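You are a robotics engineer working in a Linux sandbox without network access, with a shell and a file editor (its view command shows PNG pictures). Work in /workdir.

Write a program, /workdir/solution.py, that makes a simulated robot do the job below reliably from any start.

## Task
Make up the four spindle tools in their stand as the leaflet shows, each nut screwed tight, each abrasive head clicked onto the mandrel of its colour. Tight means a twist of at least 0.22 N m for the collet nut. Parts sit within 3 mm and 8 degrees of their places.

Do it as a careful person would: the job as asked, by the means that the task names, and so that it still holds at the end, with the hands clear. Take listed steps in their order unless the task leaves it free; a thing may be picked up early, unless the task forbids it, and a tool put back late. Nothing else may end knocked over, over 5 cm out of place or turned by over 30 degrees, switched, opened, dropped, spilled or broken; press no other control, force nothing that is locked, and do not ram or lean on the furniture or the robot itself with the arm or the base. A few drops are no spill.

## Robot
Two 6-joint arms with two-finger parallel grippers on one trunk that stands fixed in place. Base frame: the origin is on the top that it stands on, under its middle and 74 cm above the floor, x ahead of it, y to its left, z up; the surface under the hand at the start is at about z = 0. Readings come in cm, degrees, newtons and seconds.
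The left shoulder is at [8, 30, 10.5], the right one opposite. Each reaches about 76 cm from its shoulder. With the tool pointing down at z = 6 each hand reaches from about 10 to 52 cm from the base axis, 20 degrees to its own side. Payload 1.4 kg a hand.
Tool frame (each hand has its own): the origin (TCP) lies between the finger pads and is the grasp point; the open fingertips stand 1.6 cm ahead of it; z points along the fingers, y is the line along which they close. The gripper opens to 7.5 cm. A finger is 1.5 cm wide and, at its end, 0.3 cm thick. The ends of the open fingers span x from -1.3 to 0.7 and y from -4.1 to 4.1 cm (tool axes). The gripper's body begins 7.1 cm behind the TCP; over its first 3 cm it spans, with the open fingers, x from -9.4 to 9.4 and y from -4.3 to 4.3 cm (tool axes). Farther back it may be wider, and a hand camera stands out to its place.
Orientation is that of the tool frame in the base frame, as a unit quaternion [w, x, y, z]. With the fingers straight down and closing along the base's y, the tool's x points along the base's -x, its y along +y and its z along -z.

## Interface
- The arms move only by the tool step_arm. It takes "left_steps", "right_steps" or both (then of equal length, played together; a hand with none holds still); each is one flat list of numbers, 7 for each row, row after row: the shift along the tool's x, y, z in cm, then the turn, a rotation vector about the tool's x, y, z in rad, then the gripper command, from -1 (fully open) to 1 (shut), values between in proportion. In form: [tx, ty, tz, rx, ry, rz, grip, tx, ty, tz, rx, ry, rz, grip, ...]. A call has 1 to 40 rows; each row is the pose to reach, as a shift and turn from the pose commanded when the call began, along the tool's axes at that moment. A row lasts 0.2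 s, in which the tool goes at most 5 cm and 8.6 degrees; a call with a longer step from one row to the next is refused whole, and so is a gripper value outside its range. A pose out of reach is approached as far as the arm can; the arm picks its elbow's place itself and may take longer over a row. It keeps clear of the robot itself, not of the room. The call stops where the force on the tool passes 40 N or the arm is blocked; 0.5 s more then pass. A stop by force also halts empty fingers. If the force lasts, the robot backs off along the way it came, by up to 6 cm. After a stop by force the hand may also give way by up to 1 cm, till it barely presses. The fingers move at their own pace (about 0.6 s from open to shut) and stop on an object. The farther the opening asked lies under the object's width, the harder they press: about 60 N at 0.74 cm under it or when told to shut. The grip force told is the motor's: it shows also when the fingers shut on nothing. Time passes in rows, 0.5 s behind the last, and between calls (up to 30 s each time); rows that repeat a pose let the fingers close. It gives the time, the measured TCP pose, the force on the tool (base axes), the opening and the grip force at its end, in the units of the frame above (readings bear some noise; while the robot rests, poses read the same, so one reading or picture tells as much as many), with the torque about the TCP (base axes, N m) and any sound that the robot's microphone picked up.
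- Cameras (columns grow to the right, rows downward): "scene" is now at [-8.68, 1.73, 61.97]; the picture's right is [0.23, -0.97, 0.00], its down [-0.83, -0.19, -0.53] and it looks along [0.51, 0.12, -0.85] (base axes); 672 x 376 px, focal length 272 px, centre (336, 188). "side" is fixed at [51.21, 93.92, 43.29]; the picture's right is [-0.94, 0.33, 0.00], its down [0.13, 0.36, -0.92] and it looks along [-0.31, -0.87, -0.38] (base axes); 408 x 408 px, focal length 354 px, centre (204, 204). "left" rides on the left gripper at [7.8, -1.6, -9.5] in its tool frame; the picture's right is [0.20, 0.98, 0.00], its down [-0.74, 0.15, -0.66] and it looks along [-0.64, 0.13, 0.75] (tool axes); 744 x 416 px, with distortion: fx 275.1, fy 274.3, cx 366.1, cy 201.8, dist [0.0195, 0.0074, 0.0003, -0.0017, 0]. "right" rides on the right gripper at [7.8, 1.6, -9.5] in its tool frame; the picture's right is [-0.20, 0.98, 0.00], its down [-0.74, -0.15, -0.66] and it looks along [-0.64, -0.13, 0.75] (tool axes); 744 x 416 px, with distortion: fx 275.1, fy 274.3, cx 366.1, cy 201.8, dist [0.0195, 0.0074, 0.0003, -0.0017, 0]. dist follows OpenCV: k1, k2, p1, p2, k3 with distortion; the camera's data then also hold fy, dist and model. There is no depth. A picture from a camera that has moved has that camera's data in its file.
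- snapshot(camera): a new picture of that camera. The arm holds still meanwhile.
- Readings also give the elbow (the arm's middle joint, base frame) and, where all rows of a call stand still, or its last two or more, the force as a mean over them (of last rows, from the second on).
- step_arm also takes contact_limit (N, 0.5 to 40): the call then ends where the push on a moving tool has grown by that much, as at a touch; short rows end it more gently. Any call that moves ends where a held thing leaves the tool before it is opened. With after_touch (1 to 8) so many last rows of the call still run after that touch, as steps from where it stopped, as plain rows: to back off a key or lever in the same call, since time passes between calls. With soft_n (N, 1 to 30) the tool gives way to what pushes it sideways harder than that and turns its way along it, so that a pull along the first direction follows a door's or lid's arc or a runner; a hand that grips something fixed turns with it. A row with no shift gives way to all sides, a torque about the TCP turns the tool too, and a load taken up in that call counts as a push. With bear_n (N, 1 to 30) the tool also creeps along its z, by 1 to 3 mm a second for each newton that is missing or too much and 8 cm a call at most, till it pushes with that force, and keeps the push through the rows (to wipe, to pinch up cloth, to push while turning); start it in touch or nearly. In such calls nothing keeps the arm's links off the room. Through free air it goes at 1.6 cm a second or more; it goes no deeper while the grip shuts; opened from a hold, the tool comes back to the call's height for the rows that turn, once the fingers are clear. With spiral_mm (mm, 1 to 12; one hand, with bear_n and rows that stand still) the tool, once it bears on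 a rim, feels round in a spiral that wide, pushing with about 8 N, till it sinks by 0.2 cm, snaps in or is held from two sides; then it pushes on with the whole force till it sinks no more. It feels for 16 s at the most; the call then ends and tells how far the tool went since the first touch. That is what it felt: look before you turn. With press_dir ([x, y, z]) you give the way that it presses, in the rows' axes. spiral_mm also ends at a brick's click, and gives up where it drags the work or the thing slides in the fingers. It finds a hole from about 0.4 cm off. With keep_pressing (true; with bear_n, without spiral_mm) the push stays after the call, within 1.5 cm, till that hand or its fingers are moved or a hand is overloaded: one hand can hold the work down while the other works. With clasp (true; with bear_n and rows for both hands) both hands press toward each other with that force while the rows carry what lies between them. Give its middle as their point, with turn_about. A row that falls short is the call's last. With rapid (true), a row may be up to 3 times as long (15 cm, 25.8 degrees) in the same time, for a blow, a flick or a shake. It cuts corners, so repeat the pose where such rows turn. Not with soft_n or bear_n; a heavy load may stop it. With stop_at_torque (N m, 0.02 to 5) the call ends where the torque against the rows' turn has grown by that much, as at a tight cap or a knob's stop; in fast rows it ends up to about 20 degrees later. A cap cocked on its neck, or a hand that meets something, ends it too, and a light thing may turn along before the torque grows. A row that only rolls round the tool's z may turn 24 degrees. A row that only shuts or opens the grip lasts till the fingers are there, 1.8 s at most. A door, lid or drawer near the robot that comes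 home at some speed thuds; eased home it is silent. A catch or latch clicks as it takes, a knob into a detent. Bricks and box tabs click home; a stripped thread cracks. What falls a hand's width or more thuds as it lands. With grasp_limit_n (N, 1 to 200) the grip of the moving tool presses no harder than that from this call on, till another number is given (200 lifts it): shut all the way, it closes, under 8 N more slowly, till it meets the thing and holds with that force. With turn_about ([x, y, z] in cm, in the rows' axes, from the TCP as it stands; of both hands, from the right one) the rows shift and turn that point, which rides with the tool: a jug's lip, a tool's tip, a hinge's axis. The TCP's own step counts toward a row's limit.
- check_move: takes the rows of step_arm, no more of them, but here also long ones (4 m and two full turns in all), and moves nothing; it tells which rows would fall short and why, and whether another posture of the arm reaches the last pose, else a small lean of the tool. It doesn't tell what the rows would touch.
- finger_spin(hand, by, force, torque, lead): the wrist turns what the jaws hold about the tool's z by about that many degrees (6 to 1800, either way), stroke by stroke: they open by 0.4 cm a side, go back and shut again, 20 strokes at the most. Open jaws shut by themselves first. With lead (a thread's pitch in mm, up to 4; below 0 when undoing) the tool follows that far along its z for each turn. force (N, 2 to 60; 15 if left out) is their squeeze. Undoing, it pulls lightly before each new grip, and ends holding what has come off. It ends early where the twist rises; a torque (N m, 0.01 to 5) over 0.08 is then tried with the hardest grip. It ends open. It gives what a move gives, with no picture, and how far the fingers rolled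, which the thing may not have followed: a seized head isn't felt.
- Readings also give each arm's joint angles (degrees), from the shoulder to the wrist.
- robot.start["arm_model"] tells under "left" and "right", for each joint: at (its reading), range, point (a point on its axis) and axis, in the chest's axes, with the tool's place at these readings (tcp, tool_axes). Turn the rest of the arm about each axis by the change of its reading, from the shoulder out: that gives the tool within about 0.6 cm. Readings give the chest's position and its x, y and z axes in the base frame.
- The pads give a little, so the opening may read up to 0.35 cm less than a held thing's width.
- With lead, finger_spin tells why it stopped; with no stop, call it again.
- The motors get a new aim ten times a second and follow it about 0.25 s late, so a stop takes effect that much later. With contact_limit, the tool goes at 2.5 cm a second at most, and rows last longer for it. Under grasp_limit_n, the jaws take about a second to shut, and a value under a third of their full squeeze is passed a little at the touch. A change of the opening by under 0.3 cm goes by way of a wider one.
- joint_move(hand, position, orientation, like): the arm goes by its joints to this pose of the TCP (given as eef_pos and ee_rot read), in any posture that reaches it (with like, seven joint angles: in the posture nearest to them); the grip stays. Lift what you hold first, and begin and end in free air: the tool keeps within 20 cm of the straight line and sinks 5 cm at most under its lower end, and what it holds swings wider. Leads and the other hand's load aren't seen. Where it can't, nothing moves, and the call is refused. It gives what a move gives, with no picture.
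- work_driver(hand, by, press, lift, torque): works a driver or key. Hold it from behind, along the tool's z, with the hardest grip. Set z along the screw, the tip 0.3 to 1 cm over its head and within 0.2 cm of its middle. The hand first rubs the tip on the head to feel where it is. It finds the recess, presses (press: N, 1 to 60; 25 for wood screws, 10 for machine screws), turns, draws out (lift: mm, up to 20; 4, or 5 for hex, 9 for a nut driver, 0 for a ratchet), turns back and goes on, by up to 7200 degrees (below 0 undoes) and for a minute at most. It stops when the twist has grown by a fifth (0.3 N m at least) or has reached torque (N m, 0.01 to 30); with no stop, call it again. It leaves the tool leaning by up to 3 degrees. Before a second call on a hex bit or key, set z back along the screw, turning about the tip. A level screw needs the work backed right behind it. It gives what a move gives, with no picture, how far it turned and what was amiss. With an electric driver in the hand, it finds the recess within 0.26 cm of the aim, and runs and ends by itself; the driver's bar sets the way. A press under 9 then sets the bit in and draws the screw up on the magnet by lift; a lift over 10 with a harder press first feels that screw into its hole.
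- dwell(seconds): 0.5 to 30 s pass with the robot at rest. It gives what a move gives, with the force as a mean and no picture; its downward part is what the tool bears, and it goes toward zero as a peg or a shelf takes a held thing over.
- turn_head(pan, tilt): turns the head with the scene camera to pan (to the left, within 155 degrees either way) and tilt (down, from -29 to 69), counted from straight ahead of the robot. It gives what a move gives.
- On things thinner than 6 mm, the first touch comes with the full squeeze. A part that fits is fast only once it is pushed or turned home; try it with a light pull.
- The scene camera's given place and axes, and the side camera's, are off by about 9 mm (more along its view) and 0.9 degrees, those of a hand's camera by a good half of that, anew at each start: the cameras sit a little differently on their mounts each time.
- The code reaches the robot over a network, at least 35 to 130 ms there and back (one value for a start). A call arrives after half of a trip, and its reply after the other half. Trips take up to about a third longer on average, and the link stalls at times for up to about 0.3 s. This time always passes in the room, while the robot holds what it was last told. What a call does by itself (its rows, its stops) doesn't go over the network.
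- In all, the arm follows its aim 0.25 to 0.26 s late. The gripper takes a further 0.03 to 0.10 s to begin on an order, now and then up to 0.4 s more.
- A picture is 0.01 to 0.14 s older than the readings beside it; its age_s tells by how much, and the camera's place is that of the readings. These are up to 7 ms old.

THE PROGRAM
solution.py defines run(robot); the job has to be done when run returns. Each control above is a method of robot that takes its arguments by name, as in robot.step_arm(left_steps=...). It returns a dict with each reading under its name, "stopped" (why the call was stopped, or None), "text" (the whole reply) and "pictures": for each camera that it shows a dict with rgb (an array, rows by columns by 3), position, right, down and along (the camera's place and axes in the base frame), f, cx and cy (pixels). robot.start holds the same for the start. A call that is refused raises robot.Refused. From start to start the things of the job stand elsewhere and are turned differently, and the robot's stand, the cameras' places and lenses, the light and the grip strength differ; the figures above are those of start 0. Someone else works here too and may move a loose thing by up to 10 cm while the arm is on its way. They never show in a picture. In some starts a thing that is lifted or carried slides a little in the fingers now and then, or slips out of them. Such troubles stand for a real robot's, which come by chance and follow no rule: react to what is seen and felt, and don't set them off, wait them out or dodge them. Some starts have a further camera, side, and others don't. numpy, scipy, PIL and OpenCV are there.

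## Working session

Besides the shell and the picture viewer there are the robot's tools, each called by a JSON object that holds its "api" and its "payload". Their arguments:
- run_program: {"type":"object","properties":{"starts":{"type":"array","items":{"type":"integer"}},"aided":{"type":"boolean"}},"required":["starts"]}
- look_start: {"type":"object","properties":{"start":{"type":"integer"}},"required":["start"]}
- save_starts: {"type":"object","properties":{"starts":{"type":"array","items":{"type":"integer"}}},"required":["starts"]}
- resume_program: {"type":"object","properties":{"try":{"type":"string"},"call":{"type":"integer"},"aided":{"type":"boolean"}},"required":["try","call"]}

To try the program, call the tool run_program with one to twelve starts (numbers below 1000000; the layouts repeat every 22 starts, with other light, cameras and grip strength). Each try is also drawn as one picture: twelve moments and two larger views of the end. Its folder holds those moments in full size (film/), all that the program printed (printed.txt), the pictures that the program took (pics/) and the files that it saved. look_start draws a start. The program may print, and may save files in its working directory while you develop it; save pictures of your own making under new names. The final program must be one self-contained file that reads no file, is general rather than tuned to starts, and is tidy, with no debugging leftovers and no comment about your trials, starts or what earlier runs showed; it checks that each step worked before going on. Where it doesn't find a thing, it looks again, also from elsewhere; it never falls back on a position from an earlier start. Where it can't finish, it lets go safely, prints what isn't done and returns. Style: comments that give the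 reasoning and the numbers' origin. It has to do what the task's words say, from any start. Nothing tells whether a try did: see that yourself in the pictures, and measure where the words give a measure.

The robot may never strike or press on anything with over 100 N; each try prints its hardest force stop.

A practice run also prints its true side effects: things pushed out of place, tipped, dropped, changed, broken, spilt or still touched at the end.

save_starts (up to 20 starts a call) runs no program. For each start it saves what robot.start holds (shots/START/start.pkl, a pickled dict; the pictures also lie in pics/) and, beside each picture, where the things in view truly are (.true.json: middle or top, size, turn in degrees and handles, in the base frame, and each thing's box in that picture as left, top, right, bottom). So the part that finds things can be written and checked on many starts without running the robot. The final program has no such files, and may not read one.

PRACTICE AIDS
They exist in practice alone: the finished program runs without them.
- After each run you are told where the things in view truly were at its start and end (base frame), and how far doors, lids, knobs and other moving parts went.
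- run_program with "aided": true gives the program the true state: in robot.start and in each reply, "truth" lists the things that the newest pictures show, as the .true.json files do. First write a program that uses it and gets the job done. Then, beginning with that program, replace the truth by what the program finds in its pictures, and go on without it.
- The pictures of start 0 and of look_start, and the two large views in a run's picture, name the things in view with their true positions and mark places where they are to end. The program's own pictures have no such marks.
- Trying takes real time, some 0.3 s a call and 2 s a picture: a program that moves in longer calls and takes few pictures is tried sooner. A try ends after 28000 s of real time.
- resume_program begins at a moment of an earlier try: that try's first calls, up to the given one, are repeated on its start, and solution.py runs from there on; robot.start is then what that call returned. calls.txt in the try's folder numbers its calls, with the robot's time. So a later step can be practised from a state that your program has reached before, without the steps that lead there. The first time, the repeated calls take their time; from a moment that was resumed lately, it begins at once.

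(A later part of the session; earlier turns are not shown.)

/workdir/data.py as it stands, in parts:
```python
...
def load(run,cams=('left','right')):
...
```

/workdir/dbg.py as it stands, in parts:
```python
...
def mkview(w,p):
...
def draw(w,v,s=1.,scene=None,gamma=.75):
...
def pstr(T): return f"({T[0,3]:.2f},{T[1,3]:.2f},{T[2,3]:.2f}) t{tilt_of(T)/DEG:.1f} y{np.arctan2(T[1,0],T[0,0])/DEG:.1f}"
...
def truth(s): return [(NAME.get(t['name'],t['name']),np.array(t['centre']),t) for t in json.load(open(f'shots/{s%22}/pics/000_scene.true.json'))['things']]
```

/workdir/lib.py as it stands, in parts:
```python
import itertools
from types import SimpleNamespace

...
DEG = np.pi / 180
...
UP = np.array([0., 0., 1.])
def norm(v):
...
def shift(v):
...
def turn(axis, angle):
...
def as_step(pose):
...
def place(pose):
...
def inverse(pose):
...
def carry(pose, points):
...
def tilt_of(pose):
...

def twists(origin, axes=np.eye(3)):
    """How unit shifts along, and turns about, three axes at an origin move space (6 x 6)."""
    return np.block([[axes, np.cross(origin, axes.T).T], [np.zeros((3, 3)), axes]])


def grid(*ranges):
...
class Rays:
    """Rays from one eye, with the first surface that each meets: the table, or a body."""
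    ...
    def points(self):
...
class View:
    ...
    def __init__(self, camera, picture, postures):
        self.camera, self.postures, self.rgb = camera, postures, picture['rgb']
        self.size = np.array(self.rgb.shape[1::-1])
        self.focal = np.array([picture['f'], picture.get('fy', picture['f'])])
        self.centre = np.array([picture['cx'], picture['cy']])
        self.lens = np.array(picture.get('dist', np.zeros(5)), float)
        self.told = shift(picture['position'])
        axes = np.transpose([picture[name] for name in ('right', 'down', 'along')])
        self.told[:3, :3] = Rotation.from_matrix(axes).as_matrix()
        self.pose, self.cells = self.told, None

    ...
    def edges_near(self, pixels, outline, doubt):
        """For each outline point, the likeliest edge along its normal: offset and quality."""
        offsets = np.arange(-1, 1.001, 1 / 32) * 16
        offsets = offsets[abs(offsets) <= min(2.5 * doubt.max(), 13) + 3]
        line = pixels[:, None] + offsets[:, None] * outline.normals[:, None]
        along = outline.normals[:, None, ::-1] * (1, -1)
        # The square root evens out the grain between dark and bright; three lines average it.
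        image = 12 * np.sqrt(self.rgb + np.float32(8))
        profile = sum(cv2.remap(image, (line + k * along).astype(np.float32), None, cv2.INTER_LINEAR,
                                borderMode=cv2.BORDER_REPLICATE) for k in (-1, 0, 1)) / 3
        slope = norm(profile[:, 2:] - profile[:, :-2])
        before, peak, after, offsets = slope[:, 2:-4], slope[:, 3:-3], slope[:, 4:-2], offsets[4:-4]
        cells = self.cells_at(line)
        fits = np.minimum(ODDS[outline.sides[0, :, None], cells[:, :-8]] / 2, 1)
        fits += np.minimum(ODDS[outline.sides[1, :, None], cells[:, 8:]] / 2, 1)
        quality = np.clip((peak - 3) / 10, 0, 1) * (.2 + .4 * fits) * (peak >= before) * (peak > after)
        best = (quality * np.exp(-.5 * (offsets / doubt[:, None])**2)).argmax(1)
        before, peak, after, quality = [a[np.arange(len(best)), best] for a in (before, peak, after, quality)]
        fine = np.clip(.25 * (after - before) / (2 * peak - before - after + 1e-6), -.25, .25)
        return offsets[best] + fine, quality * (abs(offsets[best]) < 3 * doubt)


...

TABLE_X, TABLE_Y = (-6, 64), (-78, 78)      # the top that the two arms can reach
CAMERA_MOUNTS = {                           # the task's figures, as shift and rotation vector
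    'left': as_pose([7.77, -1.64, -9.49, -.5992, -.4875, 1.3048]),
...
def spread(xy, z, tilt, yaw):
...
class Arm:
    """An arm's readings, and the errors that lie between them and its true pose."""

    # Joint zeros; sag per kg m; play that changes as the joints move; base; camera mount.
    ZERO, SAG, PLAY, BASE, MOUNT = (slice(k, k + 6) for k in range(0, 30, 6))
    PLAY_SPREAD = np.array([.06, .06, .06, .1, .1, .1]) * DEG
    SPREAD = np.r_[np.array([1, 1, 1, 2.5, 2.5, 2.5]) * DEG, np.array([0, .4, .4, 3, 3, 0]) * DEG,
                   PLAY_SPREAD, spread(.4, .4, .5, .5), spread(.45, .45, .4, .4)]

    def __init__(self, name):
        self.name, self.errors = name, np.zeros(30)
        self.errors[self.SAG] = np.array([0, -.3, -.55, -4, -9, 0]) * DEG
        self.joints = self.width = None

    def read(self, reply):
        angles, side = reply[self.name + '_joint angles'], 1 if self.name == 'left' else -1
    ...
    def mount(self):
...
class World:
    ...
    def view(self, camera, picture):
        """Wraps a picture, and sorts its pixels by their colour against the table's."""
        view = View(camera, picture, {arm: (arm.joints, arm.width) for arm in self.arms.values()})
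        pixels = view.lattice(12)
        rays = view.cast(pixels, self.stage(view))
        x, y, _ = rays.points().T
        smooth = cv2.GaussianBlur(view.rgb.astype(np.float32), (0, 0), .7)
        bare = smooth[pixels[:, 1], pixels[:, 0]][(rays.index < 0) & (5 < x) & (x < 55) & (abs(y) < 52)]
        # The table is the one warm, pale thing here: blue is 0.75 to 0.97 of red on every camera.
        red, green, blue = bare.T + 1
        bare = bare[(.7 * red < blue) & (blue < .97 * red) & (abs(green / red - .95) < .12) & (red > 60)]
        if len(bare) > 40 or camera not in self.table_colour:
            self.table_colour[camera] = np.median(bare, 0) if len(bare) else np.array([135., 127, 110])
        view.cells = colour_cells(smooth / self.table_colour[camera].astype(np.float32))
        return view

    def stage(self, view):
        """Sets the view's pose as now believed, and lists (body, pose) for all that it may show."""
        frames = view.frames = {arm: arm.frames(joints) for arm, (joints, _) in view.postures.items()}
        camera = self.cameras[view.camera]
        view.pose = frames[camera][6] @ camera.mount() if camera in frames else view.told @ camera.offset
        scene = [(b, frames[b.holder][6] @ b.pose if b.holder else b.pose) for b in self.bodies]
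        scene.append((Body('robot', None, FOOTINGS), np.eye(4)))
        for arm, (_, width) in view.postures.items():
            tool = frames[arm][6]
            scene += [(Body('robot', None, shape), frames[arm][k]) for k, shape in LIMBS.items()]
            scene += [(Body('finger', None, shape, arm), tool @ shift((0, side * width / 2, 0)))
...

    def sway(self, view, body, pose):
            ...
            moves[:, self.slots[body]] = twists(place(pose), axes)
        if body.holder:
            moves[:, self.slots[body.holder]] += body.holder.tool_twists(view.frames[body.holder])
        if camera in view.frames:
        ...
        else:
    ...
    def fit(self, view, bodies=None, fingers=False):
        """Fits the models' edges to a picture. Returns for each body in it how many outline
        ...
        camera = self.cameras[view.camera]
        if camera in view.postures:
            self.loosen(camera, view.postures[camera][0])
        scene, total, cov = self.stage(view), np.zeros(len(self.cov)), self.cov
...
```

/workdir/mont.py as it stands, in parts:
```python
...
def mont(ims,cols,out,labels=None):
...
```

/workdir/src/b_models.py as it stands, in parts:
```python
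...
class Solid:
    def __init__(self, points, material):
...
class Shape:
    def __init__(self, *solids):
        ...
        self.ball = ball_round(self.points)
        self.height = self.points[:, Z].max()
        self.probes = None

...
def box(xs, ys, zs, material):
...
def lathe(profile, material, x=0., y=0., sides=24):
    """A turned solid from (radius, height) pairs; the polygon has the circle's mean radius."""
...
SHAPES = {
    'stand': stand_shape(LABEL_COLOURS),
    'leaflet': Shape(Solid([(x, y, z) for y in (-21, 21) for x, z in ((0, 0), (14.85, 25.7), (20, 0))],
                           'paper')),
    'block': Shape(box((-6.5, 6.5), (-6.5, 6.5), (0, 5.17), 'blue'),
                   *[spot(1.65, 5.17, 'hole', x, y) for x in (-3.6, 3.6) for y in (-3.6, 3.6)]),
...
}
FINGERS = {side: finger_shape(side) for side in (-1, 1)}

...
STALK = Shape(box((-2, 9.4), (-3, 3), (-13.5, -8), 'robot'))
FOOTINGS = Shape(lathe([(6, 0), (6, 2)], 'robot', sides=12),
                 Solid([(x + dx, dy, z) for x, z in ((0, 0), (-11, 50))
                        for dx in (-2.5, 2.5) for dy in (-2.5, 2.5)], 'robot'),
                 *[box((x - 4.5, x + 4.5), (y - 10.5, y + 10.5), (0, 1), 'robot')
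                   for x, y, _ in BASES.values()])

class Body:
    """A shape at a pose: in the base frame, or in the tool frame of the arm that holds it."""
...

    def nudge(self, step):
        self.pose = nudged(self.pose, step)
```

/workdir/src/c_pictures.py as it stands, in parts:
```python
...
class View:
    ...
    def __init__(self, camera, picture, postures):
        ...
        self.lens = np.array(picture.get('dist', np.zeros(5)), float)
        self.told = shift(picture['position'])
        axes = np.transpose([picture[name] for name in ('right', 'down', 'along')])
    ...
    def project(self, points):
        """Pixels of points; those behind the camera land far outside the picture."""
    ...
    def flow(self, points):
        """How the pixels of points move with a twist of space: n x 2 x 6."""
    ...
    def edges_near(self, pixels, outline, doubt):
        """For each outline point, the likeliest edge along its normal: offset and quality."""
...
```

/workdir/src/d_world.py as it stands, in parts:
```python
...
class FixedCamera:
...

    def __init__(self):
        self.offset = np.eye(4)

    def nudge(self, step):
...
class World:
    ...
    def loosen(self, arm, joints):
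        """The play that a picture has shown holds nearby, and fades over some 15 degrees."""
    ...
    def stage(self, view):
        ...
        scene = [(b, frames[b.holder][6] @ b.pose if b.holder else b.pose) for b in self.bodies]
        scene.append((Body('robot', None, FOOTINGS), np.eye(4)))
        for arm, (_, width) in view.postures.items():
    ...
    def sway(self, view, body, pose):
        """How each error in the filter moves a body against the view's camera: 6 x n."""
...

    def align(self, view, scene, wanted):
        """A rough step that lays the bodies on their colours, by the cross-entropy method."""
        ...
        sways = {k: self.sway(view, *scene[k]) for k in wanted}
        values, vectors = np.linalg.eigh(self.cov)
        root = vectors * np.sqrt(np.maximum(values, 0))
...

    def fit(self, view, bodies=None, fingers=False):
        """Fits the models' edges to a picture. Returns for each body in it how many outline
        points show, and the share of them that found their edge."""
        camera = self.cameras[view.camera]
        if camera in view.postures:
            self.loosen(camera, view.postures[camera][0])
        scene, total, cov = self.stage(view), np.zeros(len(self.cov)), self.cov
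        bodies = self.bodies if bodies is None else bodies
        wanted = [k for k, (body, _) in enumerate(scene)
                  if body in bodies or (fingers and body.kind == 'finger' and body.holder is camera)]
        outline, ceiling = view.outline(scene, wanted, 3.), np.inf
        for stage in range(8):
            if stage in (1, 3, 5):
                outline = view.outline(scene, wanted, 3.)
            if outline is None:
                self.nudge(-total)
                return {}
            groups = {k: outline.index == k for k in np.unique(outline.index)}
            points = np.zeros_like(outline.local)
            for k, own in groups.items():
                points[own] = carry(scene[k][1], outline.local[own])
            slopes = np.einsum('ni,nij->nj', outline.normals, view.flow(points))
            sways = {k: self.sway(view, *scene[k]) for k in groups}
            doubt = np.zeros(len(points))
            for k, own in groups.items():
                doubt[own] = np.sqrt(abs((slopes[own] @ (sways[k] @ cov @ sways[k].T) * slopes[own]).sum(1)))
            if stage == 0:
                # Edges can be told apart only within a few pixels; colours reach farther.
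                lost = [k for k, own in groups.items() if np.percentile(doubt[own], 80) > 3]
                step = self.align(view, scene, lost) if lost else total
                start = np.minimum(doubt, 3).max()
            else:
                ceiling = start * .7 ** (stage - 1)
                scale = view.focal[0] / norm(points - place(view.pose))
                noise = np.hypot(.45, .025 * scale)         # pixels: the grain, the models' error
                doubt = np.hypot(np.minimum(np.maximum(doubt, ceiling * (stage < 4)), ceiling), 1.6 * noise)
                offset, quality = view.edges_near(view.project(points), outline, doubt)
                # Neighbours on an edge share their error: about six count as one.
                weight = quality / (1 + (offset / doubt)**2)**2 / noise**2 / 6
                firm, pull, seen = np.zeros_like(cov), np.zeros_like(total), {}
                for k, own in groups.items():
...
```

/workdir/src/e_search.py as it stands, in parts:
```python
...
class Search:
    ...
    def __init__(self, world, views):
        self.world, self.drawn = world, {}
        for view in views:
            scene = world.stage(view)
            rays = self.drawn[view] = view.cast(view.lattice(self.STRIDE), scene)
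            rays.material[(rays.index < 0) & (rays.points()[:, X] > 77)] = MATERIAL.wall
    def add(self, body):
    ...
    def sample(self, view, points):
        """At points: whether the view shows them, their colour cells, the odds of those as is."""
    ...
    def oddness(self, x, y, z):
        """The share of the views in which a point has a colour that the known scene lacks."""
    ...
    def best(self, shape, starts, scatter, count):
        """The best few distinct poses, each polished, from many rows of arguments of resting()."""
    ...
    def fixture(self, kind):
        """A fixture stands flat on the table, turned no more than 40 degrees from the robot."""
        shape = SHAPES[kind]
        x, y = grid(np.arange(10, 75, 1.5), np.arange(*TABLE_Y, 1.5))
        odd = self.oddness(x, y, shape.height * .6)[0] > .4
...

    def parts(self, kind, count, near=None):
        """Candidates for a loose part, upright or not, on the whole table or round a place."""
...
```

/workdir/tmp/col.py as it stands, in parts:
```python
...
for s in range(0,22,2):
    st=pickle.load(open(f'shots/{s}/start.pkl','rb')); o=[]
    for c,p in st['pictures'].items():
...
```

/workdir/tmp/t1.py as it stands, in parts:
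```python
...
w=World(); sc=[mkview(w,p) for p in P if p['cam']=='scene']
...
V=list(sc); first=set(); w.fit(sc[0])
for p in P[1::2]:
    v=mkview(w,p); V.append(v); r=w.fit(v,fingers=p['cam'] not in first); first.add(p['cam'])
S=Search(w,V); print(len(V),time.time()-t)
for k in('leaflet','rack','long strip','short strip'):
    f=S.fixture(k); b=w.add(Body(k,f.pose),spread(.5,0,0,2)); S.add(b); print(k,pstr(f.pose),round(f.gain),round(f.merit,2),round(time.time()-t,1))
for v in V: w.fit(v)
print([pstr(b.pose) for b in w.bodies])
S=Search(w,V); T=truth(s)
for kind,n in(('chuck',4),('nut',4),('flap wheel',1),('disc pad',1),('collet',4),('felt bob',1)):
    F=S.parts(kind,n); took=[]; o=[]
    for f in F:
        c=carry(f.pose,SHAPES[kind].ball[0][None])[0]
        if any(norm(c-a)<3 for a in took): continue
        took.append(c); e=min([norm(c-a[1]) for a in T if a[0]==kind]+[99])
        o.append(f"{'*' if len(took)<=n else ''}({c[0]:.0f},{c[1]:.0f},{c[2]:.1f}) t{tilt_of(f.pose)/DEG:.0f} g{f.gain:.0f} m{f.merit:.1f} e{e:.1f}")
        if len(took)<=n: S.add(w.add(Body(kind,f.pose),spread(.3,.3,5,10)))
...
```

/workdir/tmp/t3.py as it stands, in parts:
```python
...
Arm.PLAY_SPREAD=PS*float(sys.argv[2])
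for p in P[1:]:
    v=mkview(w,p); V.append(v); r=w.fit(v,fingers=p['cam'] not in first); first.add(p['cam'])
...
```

```bash
cd /workdir
python - <<'E'
s=open('src/c_pictures.py').read()
s=s.replace("""        # The square root evens out the grain between dark and bright; three lines average it.
        image = 12 * np.sqrt(self.rgb + np.float32(8))
        profile = sum(cv2.remap(image, (line + k * along).astype(np.float32), None, cv2.INTER_LINEAR,
                                borderMode=cv2.BORDER_REPLICATE) for k in (-1, 0, 1)) / 3
""","""        # Three lines average the grain, and the square root evens it between dark and bright.
        profile = np.mean([cv2.remap(self.rgb, (line + k * along).astype(np.float32), None, cv2.INTER_LINEAR,
                                     borderMode=cv2.BORDER_REPLICATE) for k in (-1, 0, 1)], 0)
        profile = 12 * np.sqrt(profile + 8)
""")
s=s.replace("self.camera, self.postures, self.rgb = camera, postures, picture['rgb']","self.camera, self.postures = camera, postures\n        self.rgb = np.ascontiguousarray(picture['rgb'], np.uint8)")
s=s.replace("self.pose, self.cells = self.told, None","self.pose, self.frames, self.cells = self.told, None, None")
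open('src/c_pictures.py','w').write(s)

s=open('src/d_world.py').read()
s=s.replace("TABLE_X, TABLE_Y = (-6, 64), (-78, 78)      # the top that the two arms can reach\n","")
s=s.replace("np.array([1, 1, 1, 2.5, 2.5, 2.5]) * DEG, np.array([0, .4, .4, 3, 3, 0]) * DEG,","np.array([1, .7, .7, 3, 3, 3]) * DEG, np.array([0, .2, .2, 1, 2, 0]) * DEG,")
s=s.replace("spread(.4, .4, .5, .5), spread(.45, .45, .4, .4)]","spread(.4, .3, .7, .4), spread(.45, .55, .35, .35)]")
s=s.replace("np.array([0, -.3, -.55, -4, -9, 0]) * DEG","np.array([0, -.4, -.6, -4.8, -8.5, 0]) * DEG")
s=s.replace("""        frames = view.frames = {arm: arm.frames(joints) for arm, (joints, _) in view.postures.items()}
        camera = self.cameras[view.camera]
        view.pose = frames[camera][6] @ camera.mount() if camera in frames else view.told @ camera.offset
""","""        frames, camera = view.frames, self.cameras[view.camera]
        if camera in self.slots:
            frames = view.frames = {arm: arm.frames(joints) for arm, (joints, _) in view.postures.items()}
            view.pose = frames[camera][6] @ camera.mount() if camera in frames else view.told @ camera.offset
""")
s=s.replace("""        if body.holder:
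            moves[:, self.slots[body.holder]] +=""","""        if camera not in self.slots:
            return moves
        if body.holder:
            moves[:, self.slots[body.holder]] +=""")
s=s.replace("""        if camera in view.postures:
            self.loosen""","""        if camera in view.postures and camera in self.slots:
            self.loosen""")
s=s.replace("""    def nudge(self, step):
        for owner, slots""","""    def frozen(self):
        \"\"\"A copy to try things out in: its cameras stay where each picture's fit left them.\"\"\"
        twin = copy.copy(self)
        twin.slots, twin.cov, twin.bodies = {}, np.zeros((0, 0)), list(self.bodies)
        return twin

    def nudge(self, step):
        for owner, slots""")
s=s.replace("(5 < x) & (x < 55) & (abs(y) < 52)]","(0 < x) & (x < 60) & (abs(y) < 75)]")
open('src/d_world.py','w').write(s)
s=open('src/a_geometry.py').read()
s=s.replace("import itertools\n","import copy\nimport itertools\n")
open('src/a_geometry.py','w').write(s)

s=open('src/e_search.py').read()
s=s.replace("""        self.world, self.drawn = world, {}
        for view in views:
            scene = world.stage(view)
""","""        self.world, self.drawn = world, {}
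        for view in views:
            scene = world.frozen().stage(view)
""")
s=s.replace("np.arange(*TABLE_Y, 1.5))","np.arange(-70, 70, 1.5))")
i=s.index("    def parts(")
s=s[:i]+'''    def check(self, kind, pose):
        """Fits a candidate's edges in its nearest views. Gives the body and the share that held."""
        world = self.world.frozen()
        pose, sigmas = at_rest(kind, pose, self.world.bodies)
        body = world.add(Body(kind, pose), sigmas)
        probes = carry(pose, body.shape.points[::5])
        views = [view for view in self.drawn if self.sample(view, probes)[0].mean() > .6]
        views = sorted(views, key=lambda view: norm(place(view.pose) - place(pose)))[:3]
        for view in views[:0:-1]:
            world.fit(view, [body])
        counts, shares = np.transpose([world.fit(view, [body]).get(body, (0, 0)) for view in views] + [(1, 0)])
        return body, counts @ shares / counts.sum()

    def parts(self, kind, count, x, y, tumbled=False):
        """Candidates for a loose part over these points, best first. Only a part that has
        tumbled may stand on its head."""
        shape = SHAPES[kind]
        # The bob's felt has the table's colour, so the hub is what stands out.
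        level = .7 if kind == 'felt bob' else shape.height * .6
        odd = np.flatnonzero(self.oddness(x, y, level)[0] > .2)
        k, tilt = grid(odd, (0, np.pi)[:1 + tumbled])
        starts = np.c_[x[k], y[k], 0 * k + .2, tilt, np.zeros((len(k), 2))]
        found = self.best(shape, starts, (.5, .5, .4, .12, 1.5, 1.5), count + 2)
        odd = np.flatnonzero(self.oddness(x, y, .8 * shape.radius)[0] > .4)
        k, heading = grid(odd, np.arange(0, 360, 30) * DEG)
        starts = np.c_[x[k], y[k], 0 * k, 0 * k + 82 * DEG, heading, heading]
        found += self.best(shape, starts, (.5, .5, .1, .2, .2, 1.), count // 2 + 2)
        found = [f for f in found if f.merit > .4 and (tumbled or tilt_of(f.pose) < 120 * DEG)]
        for f in found:
            f.body, f.share = self.check(kind, f.pose)
        return sorted(found, key=lambda f: -f.merit * f.share**3 * f.gain**.3)


def at_rest(kind, pose, others):
    """A rough pose of a loose part put straight if it stands, and the spreads of its errors."""
    shape = SHAPES[kind]
    if tilt_of(pose) > 9 * DEG:
        return pose, spread(.25, .2, 4, 8)
    middle = carry(pose, shape.ball[0][None])[0]
    under = Rays(np.r_[middle[:2], 20] + (.3, .3, 0), -UP[None],
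                 [(b, b.pose) for b in others if b.kind in FIXTURES]).points()[0, Z]
    pose = shift((*middle[:2], under if under < 1 else place(pose)[Z]))  @ turn(Z, heading_of(pose))
    return pose, spread(.25, .01 if under < .1 else .1, .2, 15)


'''
open('src/e_search.py','w').write(s)
s=open('src/a_geometry.py').read()
s=s.replace("def twists(","def heading_of(pose):\n    return np.arctan2(pose[..., Y, X], pose[..., X, X])\n\n\ndef twists(")
open('src/a_geometry.py','w').write(s)
s=open('src/b_models.py').read()
s=s.replace("        self.height = self.points[:, Z].max()\n","        self.height, self.radius = self.points[:, Z].max(), norm(self.points[:, :2]).max()\n")
s=s.replace("FINGERS = {","FIXTURES = ('stand', 'block', 'leaflet', 'rack', 'long strip', 'short strip')\nFINGERS = {")
open('src/b_models.py','w').write(s)
s=open('tmp/t1.py').read()
s=s.replace("for p in P[1::2]:","for p in P[1:]:")
s=s.replace("F=S.parts(kind,n)","F=S.parts(kind,n,*grid(np.arange(-5,62,.8),w.bodies[0].pose[1,3]+np.arange(-62,62,.8)))")
s=s.replace("c=carry(f.pose,","f.pose=f.body.pose; c=carry(f.pose,").replace("m{f.merit:.1f} ","m{f.merit:.1f} s{f.share:.2f} ").replace("norm(c-a[1])","norm(c-off-a[1])")
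s=s.replace("T=truth(s)","T=truth(s); off=carry(w.bodies[3].pose,np.array([[0,6.75,4.55]]))[0]-[a[1] for a in T if a[0]=='red mandrel'][0]")
s=s.replace("print(k,pstr(f.pose),round(f.gain),round(f.merit,2),round(time.time()-t,1))","")
open('tmp/t1.py','w').write(s)
E
cat src/*.py > lib.py; export OMP_NUM_THREADS=1; python tmp/t1.py 7 > tmp/o7 & python tmp/t1.py 14 > tmp/o14; wait; python tmp/t1.py 12; cat tmp/o7 tmp/o14; df -h /workdir | tail -1
```

```text
33 3.8007993698120117
['(33.39,23.14,0.00) t0.0 y0.5', '(36.13,50.69,0.00) t0.0 y0.5', '(60.38,25.40,0.00) t0.0 y-0.4', '(33.18,-8.82,0.00) t0.0 y0.5', '(41.21,-9.61,0.00) t0.0 y0.6', '(24.14,52.07,0.00) t0.0 y0.5']
chuck 24 *(36,63,4.8) t0 g364 m1.9 s0.77 e2.5 | *(8,47,4.8) t0 g263 m2.1 s0.75 e2.2 | *(36,43,4.8) t0 g609 m2.4 s0.49 e3.5 | *(49,13,4.8) t0 g430 m1.0 s0.30 e2.2 | (20,-40,6.1) t9 g240 m1.9 s0.11 e58.6 | (28,-40,4.8) t0 g267 m2.1 s0.06 e55.8
nut 29 *(23,25,1.2) t0 g157 m0.7 s0.99 e2.3 | *(41,26,1.2) t0 g129 m0.8 s0.70 e2.5 | *(14,-10,1.2) t0 g162 m0.9 s0.46 e20.9 | *(37,41,1.2) t0 g101 m1.9 s0.33 e18.0 | (33,6,2.4) t58 g125 m0.5 s0.18 e15.5
flap wheel 32 *(47,-14,1.8) t95 g169 m0.7 s0.23 e0.6
disc pad 35 *(35,-25,1.5) t0 g220 m1.5 s0.33 e99.0
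collet 38 *(13,19,1.7) t0 g100 m1.4 s0.93 e2.2 | *(28,44,1.1) t90 g132 m1.5 s0.67 e2.5 | *(35,-25,1.2) t89 g20 m1.0 s0.00 e47.5
felt bob 41 *(23,21,2.5) t0 g84 m0.4 s0.00 e99.0
32 4.4369566440582275
['(32.58,-17.70,0.00) t0.0 y0.1', '(35.55,9.83,0.00) t0.0 y0.1', '(55.88,-29.96,0.00) t0.0 y3.0', '(23.83,11.06,0.00) t0.0 y1.6', '(40.11,-48.02,0.00) t0.0 y0.3', '(32.76,-47.70,0.00) t0.0 y6.7']
chuck 24 *(38,24,2.2) t73 g565 m2.9 s0.85 e29.9 | *(43,-5,4.8) t0 g1390 m2.3 s0.73 e58.9 | *(6,13,4.8) t0 g293 m2.3 s0.74 e44.3 | *(25,-3,4.8) t0 g1494 m2.9 s0.49 e56.9 | (56,-81,2.5) t101 g351 m2.4 s0.24 e99.0 | (38,-81,2.8) t65 g314 m2.2 s0.20 e99.0
nut 27 *(15,-8,1.2) t0 g653 m2.8 s0.96 e33.1 | *(20,-22,1.2) t0 g657 m2.7 s0.96 e36.0 | *(46,-24,1.2) t0 g574 m2.9 s0.94 e26.7 | *(55,-56,1.2) t0 g275 m2.4 s0.86 e58.9
flap wheel 28 *(14,-38,1.9) t0 g435 m3.1 s0.49 e58.7
disc pad 30 *(44,-32,1.5) t0 g599 m3.1 s0.77 e99.0
collet 32 *(58,-3,1.7) t0 g439 m3.3 s0.86 e58.9 | *(50,10,1.7) t0 g324 m3.2 s0.88 e45.5 | *(38,34,1.1) t91 g84 m3.3 s0.98 e24.1 | *(13,11,1.7) t0 g159 m2.7 s0.88 e58.3
felt bob 34 *(32,-58,3.6) t14 g45 m0.4 s0.26 e99.0
33 4.720430612564087
['(29.40,-1.62,0.00) t0.0 y0.9', '(31.98,25.97,0.00) t0.0 y1.0', '(51.90,-10.40,-0.00) t0.0 y1.8', '(29.17,-31.18,0.00) t0.0 y0.5', '(19.74,28.75,0.00) t0.0 y0.9', '(37.26,-30.37,0.00) t0.0 y1.1']
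chuck 24 *(35,39,4.8) t0 g655 m3.0 s0.90 e0.8 | *(35,4,4.8) t0 g1491 m3.1 s0.62 e0.4 | *(46,5,4.8) t0 g902 m1.9 s0.52 e0.4 | *(58,-65,2.9) t104 g422 m2.2 s0.09 e70.9 | (51,-64,4.8) t0 g415 m2.0 s0.01 e69.5
nut 27 *(45,-16,1.2) t0 g515 m2.0 s0.93 e0.2 | *(16,-47,1.2) t0 g158 m2.1 s0.70 e17.0 | *(15,52,3.0) t30 g93 m2.4 s0.49 e74.5 | *(15,-24,1.2) t0 g464 m2.6 s0.32 e0.7 | (32,-47,2.2) t56 g164 m1.3 s0.38 e2.4 | (15,50,1.2) t0 g80 m2.1 s0.31 e71.9
flap wheel 28 *(36,-24,2.4) t17 g712 m2.5 s0.38 e1.1
disc pad 30 *(23,6,1.5) t0 g1380 m3.3 s0.57 e99.0
collet 33 *(22,38,1.7) t65 g153 m3.5 s0.88 e0.8 | *(-1,20,1.7) t0 g43 m3.0 s0.93 e0.9 | *(7,14,1.7) t0 g109 m2.5 s0.70 e0.3 | *(9,8,1.7) t0 g168 m2.9 s0.61 e0.3 | (32,7,1.9) t13 g5 m0.5 s0.00 e23.4
felt bob 34 *(20,38,1.9) t71 g40 m0.9 s0.27 e99.0 | (37,-41,1.9) t73 g110 m0.9 s0.18 e99.0 | (38,-24,2.8) t16 g64 m0.5 s0.00 e99.0
/dev/vda        252G  1.8G   80G   3% /
```

```bash
cd /workdir && sed -i 's/^S=Search(w,V); print(len(V),time.time()-t)/for v in V: w.fit(v)\nS=Search(w,V); print(len(V),time.time()-t)/' tmp/t1.py; export OMP_NUM_THREADS=1; python tmp/t1.py 7 > tmp/o7 & python tmp/t1.py 12 > tmp/o14; wait; python tmp/t1.py 14; cat tmp/o7 tmp/o14
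```

```text
33 6.359549045562744
['(29.32,-1.74,-0.00) t0.0 y0.6', '(32.06,25.84,0.00) t0.0 y0.6', '(51.58,-10.73,0.00) t0.0 y0.9', '(28.90,-31.26,0.00) t0.0 y0.1', '(19.83,28.62,0.00) t0.0 y0.6', '(36.92,-30.51,0.00) t0.0 y1.6']
chuck 25 *(35,38,4.8) t0 g655 m3.0 s0.92 e0.4 | *(35,4,4.8) t0 g1474 m3.0 s0.61 e0.2 | *(46,5,4.8) t0 g867 m1.8 s0.51 e0.2 | *(60,-65,2.4) t97 g391 m2.2 s0.09 e71.3 | (57,-65,4.8) t0 g367 m2.0 s0.06 e70.2 | (53,-65,5.7) t13 g376 m2.0 s0.04 e69.9
nut 28 *(45,-16,1.2) t0 g500 m1.9 s0.92 e0.1 | *(15,-47,1.2) t0 g166 m2.1 s0.49 e17.1 | *(15,-24,1.2) t0 g462 m2.5 s0.32 e0.7 | *(15,52,3.2) t31 g89 m2.3 s0.38 e74.2 | (32,-49,1.2) t0 g139 m1.1 s0.35 e0.5 | (15,55,1.8) t19 g79 m2.2 s0.29 e77.5
flap wheel 30 *(36,-24,2.5) t23 g644 m2.3 s0.34 e1.2
disc pad 32 *(23,6,1.5) t0 g1429 m3.4 s0.56 e99.0
collet 34 *(22,38,1.7) t61 g152 m3.4 s0.88 e0.5 | *(-0,20,1.7) t0 g42 m2.9 s0.92 e0.5 | *(7,14,1.7) t0 g113 m2.6 s0.72 e0.3 | *(9,8,1.7) t0 g169 m3.0 s0.64 e0.3
felt bob 36 *(20,37,3.3) t0 g28 m0.5 s0.27 e99.0 | (37,-41,1.9) t76 g112 m0.9 s0.18 e99.0
32 5.971501350402832
['(32.16,-17.85,0.00) t0.0 y-0.3', '(35.31,9.66,0.00) t0.0 y-0.3', '(54.92,-30.15,0.00) t0.0 y1.5', '(31.50,-47.35,0.00) t0.0 y-0.3', '(39.45,-48.20,0.00) t0.0 y-0.3', '(23.30,11.22,0.00) t0.0 y-0.2']
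chuck 24 *(38,24,2.2) t73 g630 m3.1 s0.80 e0.3 | *(42,-5,4.8) t0 g1455 m2.4 s0.76 e0.2 | *(5,13,4.8) t0 g296 m2.4 s0.83 e0.2 | *(25,-3,4.8) t0 g1572 m2.9 s0.49 e0.5 | (37,-81,2.8) t65 g312 m2.2 s0.16 e76.3 | (56,-82,2.6) t84 g305 m2.3 s0.15 e78.3
nut 27 *(20,-22,1.2) t0 g664 m2.7 s0.97 e15.2 | *(15,-8,1.2) t0 g620 m2.7 s0.97 e0.2 | *(45,-24,1.2) t0 g556 m2.8 s0.95 e0.1 | *(54,-56,1.2) t0 g310 m2.5 s0.94 e0.3
flap wheel 29 *(14,-38,1.9) t0 g427 m3.1 s0.39 e0.5
disc pad 30 *(44,-32,1.5) t0 g587 m3.1 s0.79 e99.0
collet 33 *(58,-3,1.7) t0 g435 m3.3 s0.86 e0.3 | *(50,10,1.7) t0 g336 m3.2 s0.88 e0.3 | *(38,34,1.1) t91 g71 m2.9 s0.98 e0.4 | *(12,10,1.6) t0 g170 m2.8 s0.78 e0.2 | (-4,3,1.7) t0 g8 m1.9 s0.00 e18.2
felt bob 34 
33 5.497122049331665
['(33.27,23.27,0.00) t0.0 y0.7', '(35.92,50.83,0.00) t0.0 y0.7', '(59.60,29.79,0.00) t0.0 y-6.7', '(33.18,-8.82,0.00) t0.0 y0.7', '(41.22,-9.47,0.00) t0.0 y0.8', '(23.92,52.17,0.00) t0.0 y0.7']
chuck 26 *(36,63,4.8) t0 g369 m2.0 s0.76 e2.7 | *(8,47,4.8) t0 g250 m2.0 s0.76 e2.3 | *(36,43,4.8) t0 g587 m2.4 s0.46 e3.6 | *(49,14,4.8) t0 g313 m0.8 s0.28 e2.4 | (21,-40,4.8) t0 g250 m2.0 s0.07 e58.1 | (28,-41,4.8) t0 g260 m2.1 s0.04 e55.9
nut 31 *(23,25,1.2) t0 g160 m0.7 s0.99 e2.4 | *(41,26,1.2) t0 g116 m0.7 s0.71 e2.7 | *(14,-10,1.2) t0 g186 m1.1 s0.45 e20.9 | *(37,41,1.2) t0 g99 m1.8 s0.24 e18.0 | (33,5,2.3) t76 g212 m0.7 s0.13 e16.5
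flap wheel 34 *(47,-14,1.9) t95 g198 m0.8 s0.15 e0.5
disc pad 36 *(35,-25,1.5) t0 g214 m1.5 s0.32 e99.0
collet 39 *(12,19,1.7) t0 g109 m1.5 s0.91 e2.3 | *(28,44,1.2) t91 g138 m1.6 s0.88 e2.5 | *(35,-25,1.2) t89 g22 m1.1 s0.00 e47.6 | *(35,34,1.3) t80 g6 m1.2 s0.00 e9.6
felt bob 42 *(45,-15,1.9) t70 g59 m0.5 s0.00 e99.0
```

```bash
cd /workdir && cat > tmp/t3.py <<'E'
import sys; sys.path.insert(0,'.')
from dbg import *
s=int(sys.argv[1]); P=data.load(f'runs/006_start{s}',('left','right','scene','side'))
w=World(); sc=[mkview(w,p) for p in P if p['cam']=='scene']
S=Search(w,sc)
for k in('stand','block'):
    f=S.fixture(k); b=w.add(Body(k,f.pose),spread(2,0,0,3)); S.add(b)
V=list(sc); first=set(); w.fit(sc[0]); o=[]; I=[]
for p in P[1:]:
    v=mkview(w,p); V.append(v); T0=v.pose.copy(); r=w.fit(v,fingers=p['cam'] not in first); first.add(p['cam']); d=as_step(inverse(T0)@v.pose)
    o.append(f'{v.file[:5]} {norm(d[:3]):.1f} {norm(d[3:])/DEG:.1f} '+' '.join(f'{b.kind[0]}{n}:{s:.1f}' for b,(n,s) in r.items()))
    if any(s<.6 and n>50 for n,s in r.values()) and len(I)<2: I.append(draw(w,v))
print(' | '.join(o))
if I: mont(I,2,f'tmp/b{s}.png')
E
export OMP_NUM_THREADS=1; python tmp/t3.py 12 > tmp/o7 & python tmp/t3.py 14; wait; cat tmp/o7; python mont.py tmp/a.png 1 1 tmp/b1[24].png
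```

```text
008_l 1.0 4.8 s909:0.5 b23:0.0 f112:0.9 f121:0.8 | 011_l 0.3 0.5 s820:0.5 | 013_l 0.2 0.7 s617:0.3 | 015_l 0.2 0.3 s721:0.3 | 018_l 0.2 0.4 s266:0.5 | 020_l 0.3 0.2 s525:0.3 | 022_l 0.1 0.2 s384:0.4 | 025_l 0.1 0.4 s1259:0.2 | 027_l 0.1 0.4 s767:0.5 | 030_l 0.1 0.6 s1459:0.4 b188:0.0 | 032_l 0.1 0.1 s1082:0.4 b5:0.0 | 034_l 0.0 0.2 s1012:0.2 b148:0.1 | 037_l 0.0 0.4 s1040:0.4 b127:0.1 | 039_l 0.0 0.3 s912:0.3 b131:0.0 | 041_l 0.1 0.2 s1473:0.4 b88:0.0 | 044_l 0.1 0.2 s459:0.2 | 048_r 2.0 6.1 s81:0.5 f142:0.6 f157:0.8 | 050_r 0.9 1.5 s1307:0.9 b212:1.0 | 052_r 0.3 0.5 s1592:0.9 b247:1.0 | 055_r 0.2 0.1 s1055:0.9 b334:1.0 | 057_r 0.1 0.1 s1404:0.7 b234:1.0 | 059_r 0.1 0.2 s872:0.9 b186:1.0 | 062_r 0.0 0.2 s775:0.8 b81:0.9 | 064_r 0.1 0.5 s264:0.7 b261:1.0 | 067_r 0.1 0.5 s1364:0.9 b195:1.0 | 069_r 0.1 0.3 s668:0.9 b102:0.9 | 072_r 0.1 0.1 s276:0.2 b24:0.1 | 074_r 0.1 0.4 s1375:0.8 | 077_r 0.0 0.1 s965:0.8 b34:1.0 | 079_r 0.1 0.2 s98:0.3 | 082_r 0.1 0.2 s845:0.7 b304:1.0 | 084_r 0.1 0.3 s1106:0.9 b252:1.0
008_l 1.5 1.9 s166:0.8 b289:0.9 f151:0.7 f142:0.7 | 011_l 0.4 0.9 s893:0.8 b93:0.8 | 013_l 0.2 0.3 s85:0.9 b407:0.9 | 015_l 0.1 0.2 s310:0.9 b277:0.9 | 018_l 0.1 0.2 s838:0.9 b314:1.0 | 020_l 0.1 0.2 s852:0.8 b183:0.8 | 023_l 0.0 0.1 s299:0.8 | 025_l 0.0 0.2 s1031:0.7 | 027_l 0.0 0.2 s390:0.8 | 030_l 0.0 0.1 s228:0.8 | 032_l 0.1 0.2 s874:0.8 | 035_l 0.0 0.1 s879:0.9 | 037_l 0.1 0.2 s340:0.9 | 039_l 0.1 0.3 s85:1.0 | 042_l 0.0 0.2 s765:0.9 b187:1.0 | 044_l 0.0 0.2 s406:0.9 b240:1.0 | 048_r 1.9 4.5 s163:0.5 f120:0.8 f127:1.0 | 051_r 0.3 0.7 s401:0.5 b19:0.5 | 053_r 0.1 0.2 s471:0.4 | 055_r 0.1 0.1 s518:0.3 b6:0.5 | 058_r 0.1 0.1 s752:0.3 b144:0.2 | 060_r 0.0 0.0 s170:0.2 b9:0.3 | 062_r 0.0 0.0 s403:0.3 b37:0.0 | 065_r 0.0 0.2 s395:0.5 b45:0.1 | 067_r 0.0 0.0 s365:0.4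 b20:0.2 | 069_r 0.1 0.1 s653:0.4 b81:0.1 | 072_r 0.0 0.0 s808:0.3 b124:0.0 | 074_r 0.0 0.1 s312:0.3 | 076_r 0.1 0.1 s653:0.5 | 079_r 0.0 0.1 s43:0.1 | 082_r 0.0 0.0 s707:0.3 b76:0.3 | 084_r 0.4 0.9 s775:0.7 b49:0.3
```

View /workdir/tmp/a.png

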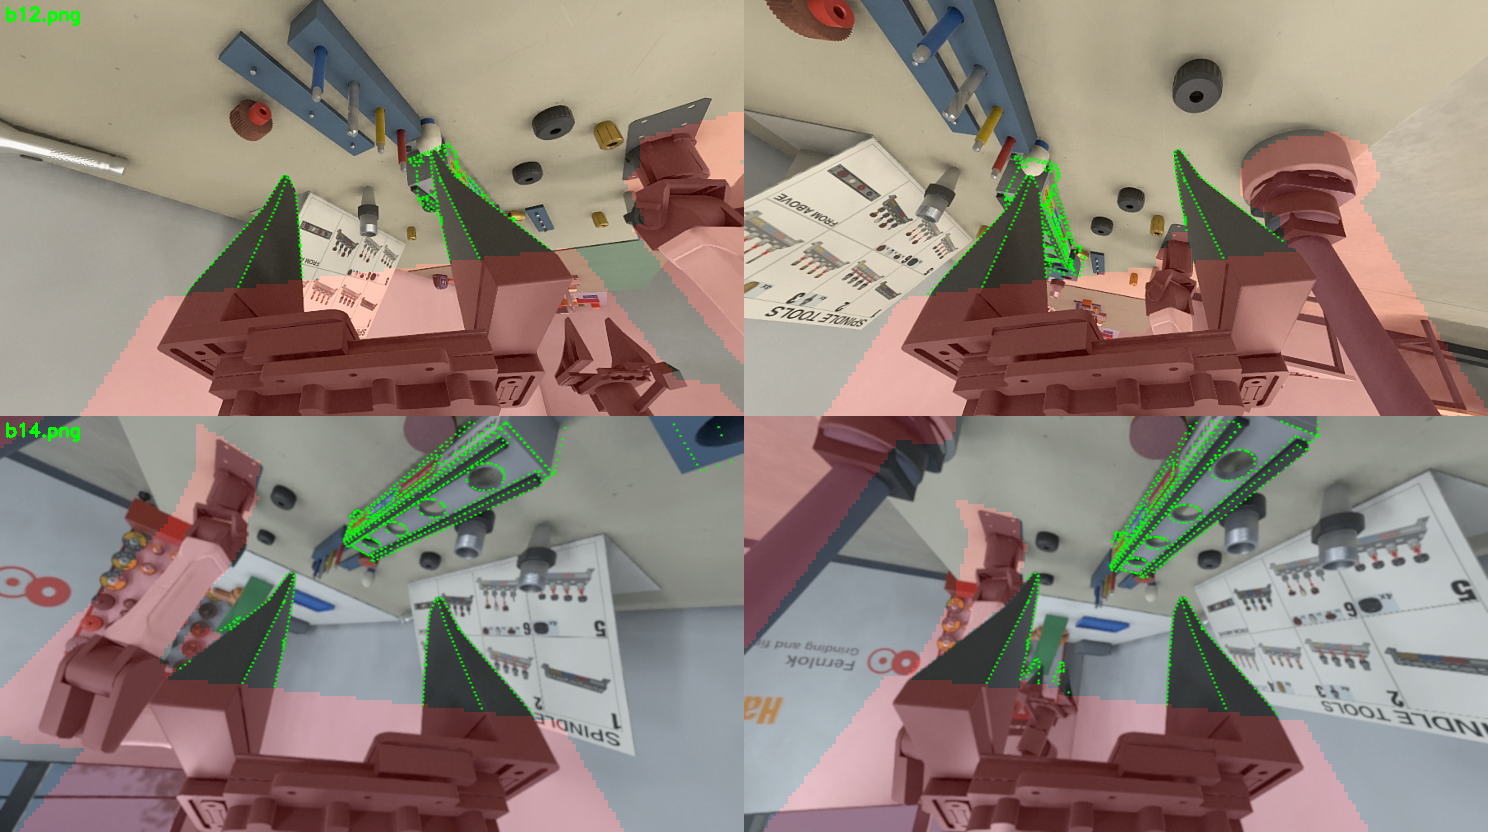

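```bash
cd /workdir && python - <<'E'
import pickle,numpy as np
np.set_printoptions(precision=1,suppress=True,linewidth=170)
print([ (np.round(st['pictures']['scene']['position'],1).tolist(),st['head pan, tilt']) for s in range(0,22,3) for st in [pickle.load(open(f'shots/{s}/start.pkl','rb'))]])
s=open('src/d_world.py').read()
i=s.index("    def fit(self")
s=s[:i]+'''    def fit(self, view, bodies=None, fingers=False):
        """Learns from a picture. Returns, for each body in it, how many outline points show and
        the share of them that found their edge; nothing if the fixtures cannot be made to fit."""
        camera = self.cameras[view.camera]
        if camera in view.postures and camera in self.slots:
            self.loosen(camera, view.postures[camera][0])
        for widening in (0, 0, .3, 1):
            prior = self.cov.copy()
            if camera in self.slots:
                prior[self.slots[camera], self.slots[camera]] += (widening * camera.SPREAD)**2
            seen, step, cov = self.match(view, prior, self.bodies if bodies is None else bodies, fingers)
            counts, shares = np.transpose([seen[b] for b in seen if b.kind in LANDMARKS] + [(0, 0)])
            unsure = camera in self.slots and prior[self.slots[camera], self.slots[camera]].max() > .15
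            if counts @ shares >= (.7 if widening or unsure else .55) * counts.sum() - 30 * (not unsure):
                self.cov, view.fitted = cov, True
                return seen
            self.nudge(-step)
        self.stage(view)
        view.fitted = False
        return {}

    def match(self, view, prior, bodies, fingers):
        """One iterated Kalman update on edges, sought in a narrowing band round the outlines."""
        scene, total, cov, seen = self.stage(view), np.zeros(len(prior)), prior, {}
        wanted = [k for k, (body, _) in enumerate(scene) if body in bodies or
                  (fingers and body.kind == 'finger' and body.holder.name == view.camera)]
        for stage in range(8):
            if stage in (0, 1, 3, 5):
                outline = view.outline(scene, wanted, 3.)
            if outline is None:
                self.nudge(-total)
                return {}, 0 * total, prior
            groups = {k: outline.index == k for k in np.unique(outline.index)}
            sways = {k: self.sway(view, *scene[k]) for k in groups}
            points, doubt = np.zeros_like(outline.local), np.zeros(len(outline.local))
            for k, own in groups.items():
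                points[own] = carry(scene[k][1], outline.local[own])
            slopes = np.einsum('ni,nij->nj', outline.normals, view.flow(points))
            for k, own in groups.items():
                doubt[own] = abs((slopes[own] @ (sways[k] @ cov @ sways[k].T) * slopes[own]).sum(1))**.5
            if stage == 0:
                # Edges can be told apart only within a few pixels; colours reach farther.
                lost = [k for k, own in groups.items() if np.percentile(doubt[own], 80) > 3]
                step = self.align(view, prior, scene, lost) if lost else total
                band = min(doubt.max(), 3)
            else:
                # In pixels: the grain, and a quarter of a millimetre for the models' errors.
                noise = np.hypot(.45, .025 * view.focal[0] / norm(points - place(view.pose)))
                doubt = np.hypot(band if stage < 4 else np.minimum(doubt, band), 1.6 * noise)
                offset, quality = view.edges_near(view.project(points), outline, doubt)
                # Neighbours on an edge share their error: about six count as one.
                weight = quality / (1 + (offset / doubt)**2)**2 / noise**2 / 6
                firm, pull, seen, band = np.zeros_like(cov), np.zeros_like(total), {}, .7 * band
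                for k, own in groups.items():
                    share = np.mean((quality[own] > .25) & (abs(offset[own]) < 1.5 * doubt[own]))
                    seen[scene[k][0]] = own.sum(), share
                    weighted = slopes[own].T * weight[own] * min(1, (share / .4)**4)
                    firm += sways[k].T @ (weighted @ slopes[own]) @ sways[k]
                    pull += sways[k].T @ (weighted @ offset[own])
                cov = np.linalg.solve(np.eye(len(cov)) + prior @ firm, prior)
                step = cov @ (pull + firm @ total) - total
            self.nudge(step)
            total, scene = total + step, self.stage(view)
        return seen, total, (cov + cov.T) / 2


'''
s=s.replace("def align(self, view, scene, wanted):","def align(self, view, prior, scene, wanted):").replace("np.linalg.eigh(self.cov)","np.linalg.eigh(prior)")
s=s.replace("    def __init__(self):\n        self.slots, self.cov, self.bodies = {}, np.zeros((0, 0)), []\n","    def __init__(self, head):\n        self.slots, self.cov, self.bodies = {}, np.zeros((0, 0)), []\n        self.footings = Body('robot', np.eye(4), footings_shape(head))\n")
s=s.replace("scene.append((Body('robot', None, FOOTINGS), np.eye(4)))","scene.append((self.footings, np.eye(4)))")
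open('src/d_world.py','w').write(s)
s=open('src/b_models.py').read()
i=s.index("FOOTINGS = "); j=s.index("class Body")
s=s[:i]+'''

def footings_shape(head):
    """The arms' base plates, and the mast that rises from the origin to the head."""
    mast = [end + (dx, dy, 0) for end in (np.zeros(3), head - 12 * UP)
            for dx in (-2.5, 2.5) for dy in (-2.5, 2.5)]
    return Shape(Solid(mast, 'robot'), lathe([(5.8, 0), (5.8, 4), (3.5, 10)], 'robot', sides=12),
                 *[box((x - 4.5, x + 4.5), (y - 10.5, y + 10.5), (0, 1), 'robot')
                   for x, y, _ in BASES.values()])


'''+s[j:]
s=s.replace("FIXTURES = ('stand', 'block', 'leaflet', 'rack', 'long strip', 'short strip')","LANDMARKS = ('stand', 'block', 'rack', 'long strip', 'short strip')")
open('src/b_models.py','w').write(s)
s=open('src/e_search.py').read().replace("FIXTURES","LANDMARKS"); open('src/e_search.py','w').write(s)
s=open('src/c_pictures.py').read().replace("self.pose, self.frames, self.cells = self.told, None, None","self.pose, self.frames, self.cells, self.fitted = self.told, None, None, False"); open('src/c_pictures.py','w').write(s)
E
python - <<'E'
import sys; sys.path.insert(0,'/workdir')
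import os; os.chdir('/workdir')
import data,numpy as np
for r in ('006_start14','006_start7','006_start12'):
    for p in data.load('runs/'+r,('scene',)): print(p['position'],p['last']['head pan, tilt'])
E
```

```text
[([-8.7, 1.7, 62.0], [13.2, 58.3]), ([-8.5, 1.6, 62.1], [12.2, 57.0]), ([-9.4, -0.2, 61.2], [-2.1, 64.7]), ([-9.4, 1.4, 61.3], [12.1, 63.9]), ([-8.7, 2.0, 62.0], [15.5, 58.0]), ([-8.5, -0.2, 61.9], [-1.5, 58.5]), ([-9.4, 2.6, 61.6], [21.6, 61.5]), ([-8.8, -1.9, 61.9], [-14.4, 58.6])]
[-8.88  0.14 61.58] [1.1, 61.3]
[-8.63 -0.85 61.85] [-6.6, 59.2]
[-8.72  2.02 62.  ] [15.5, 58.0]
```

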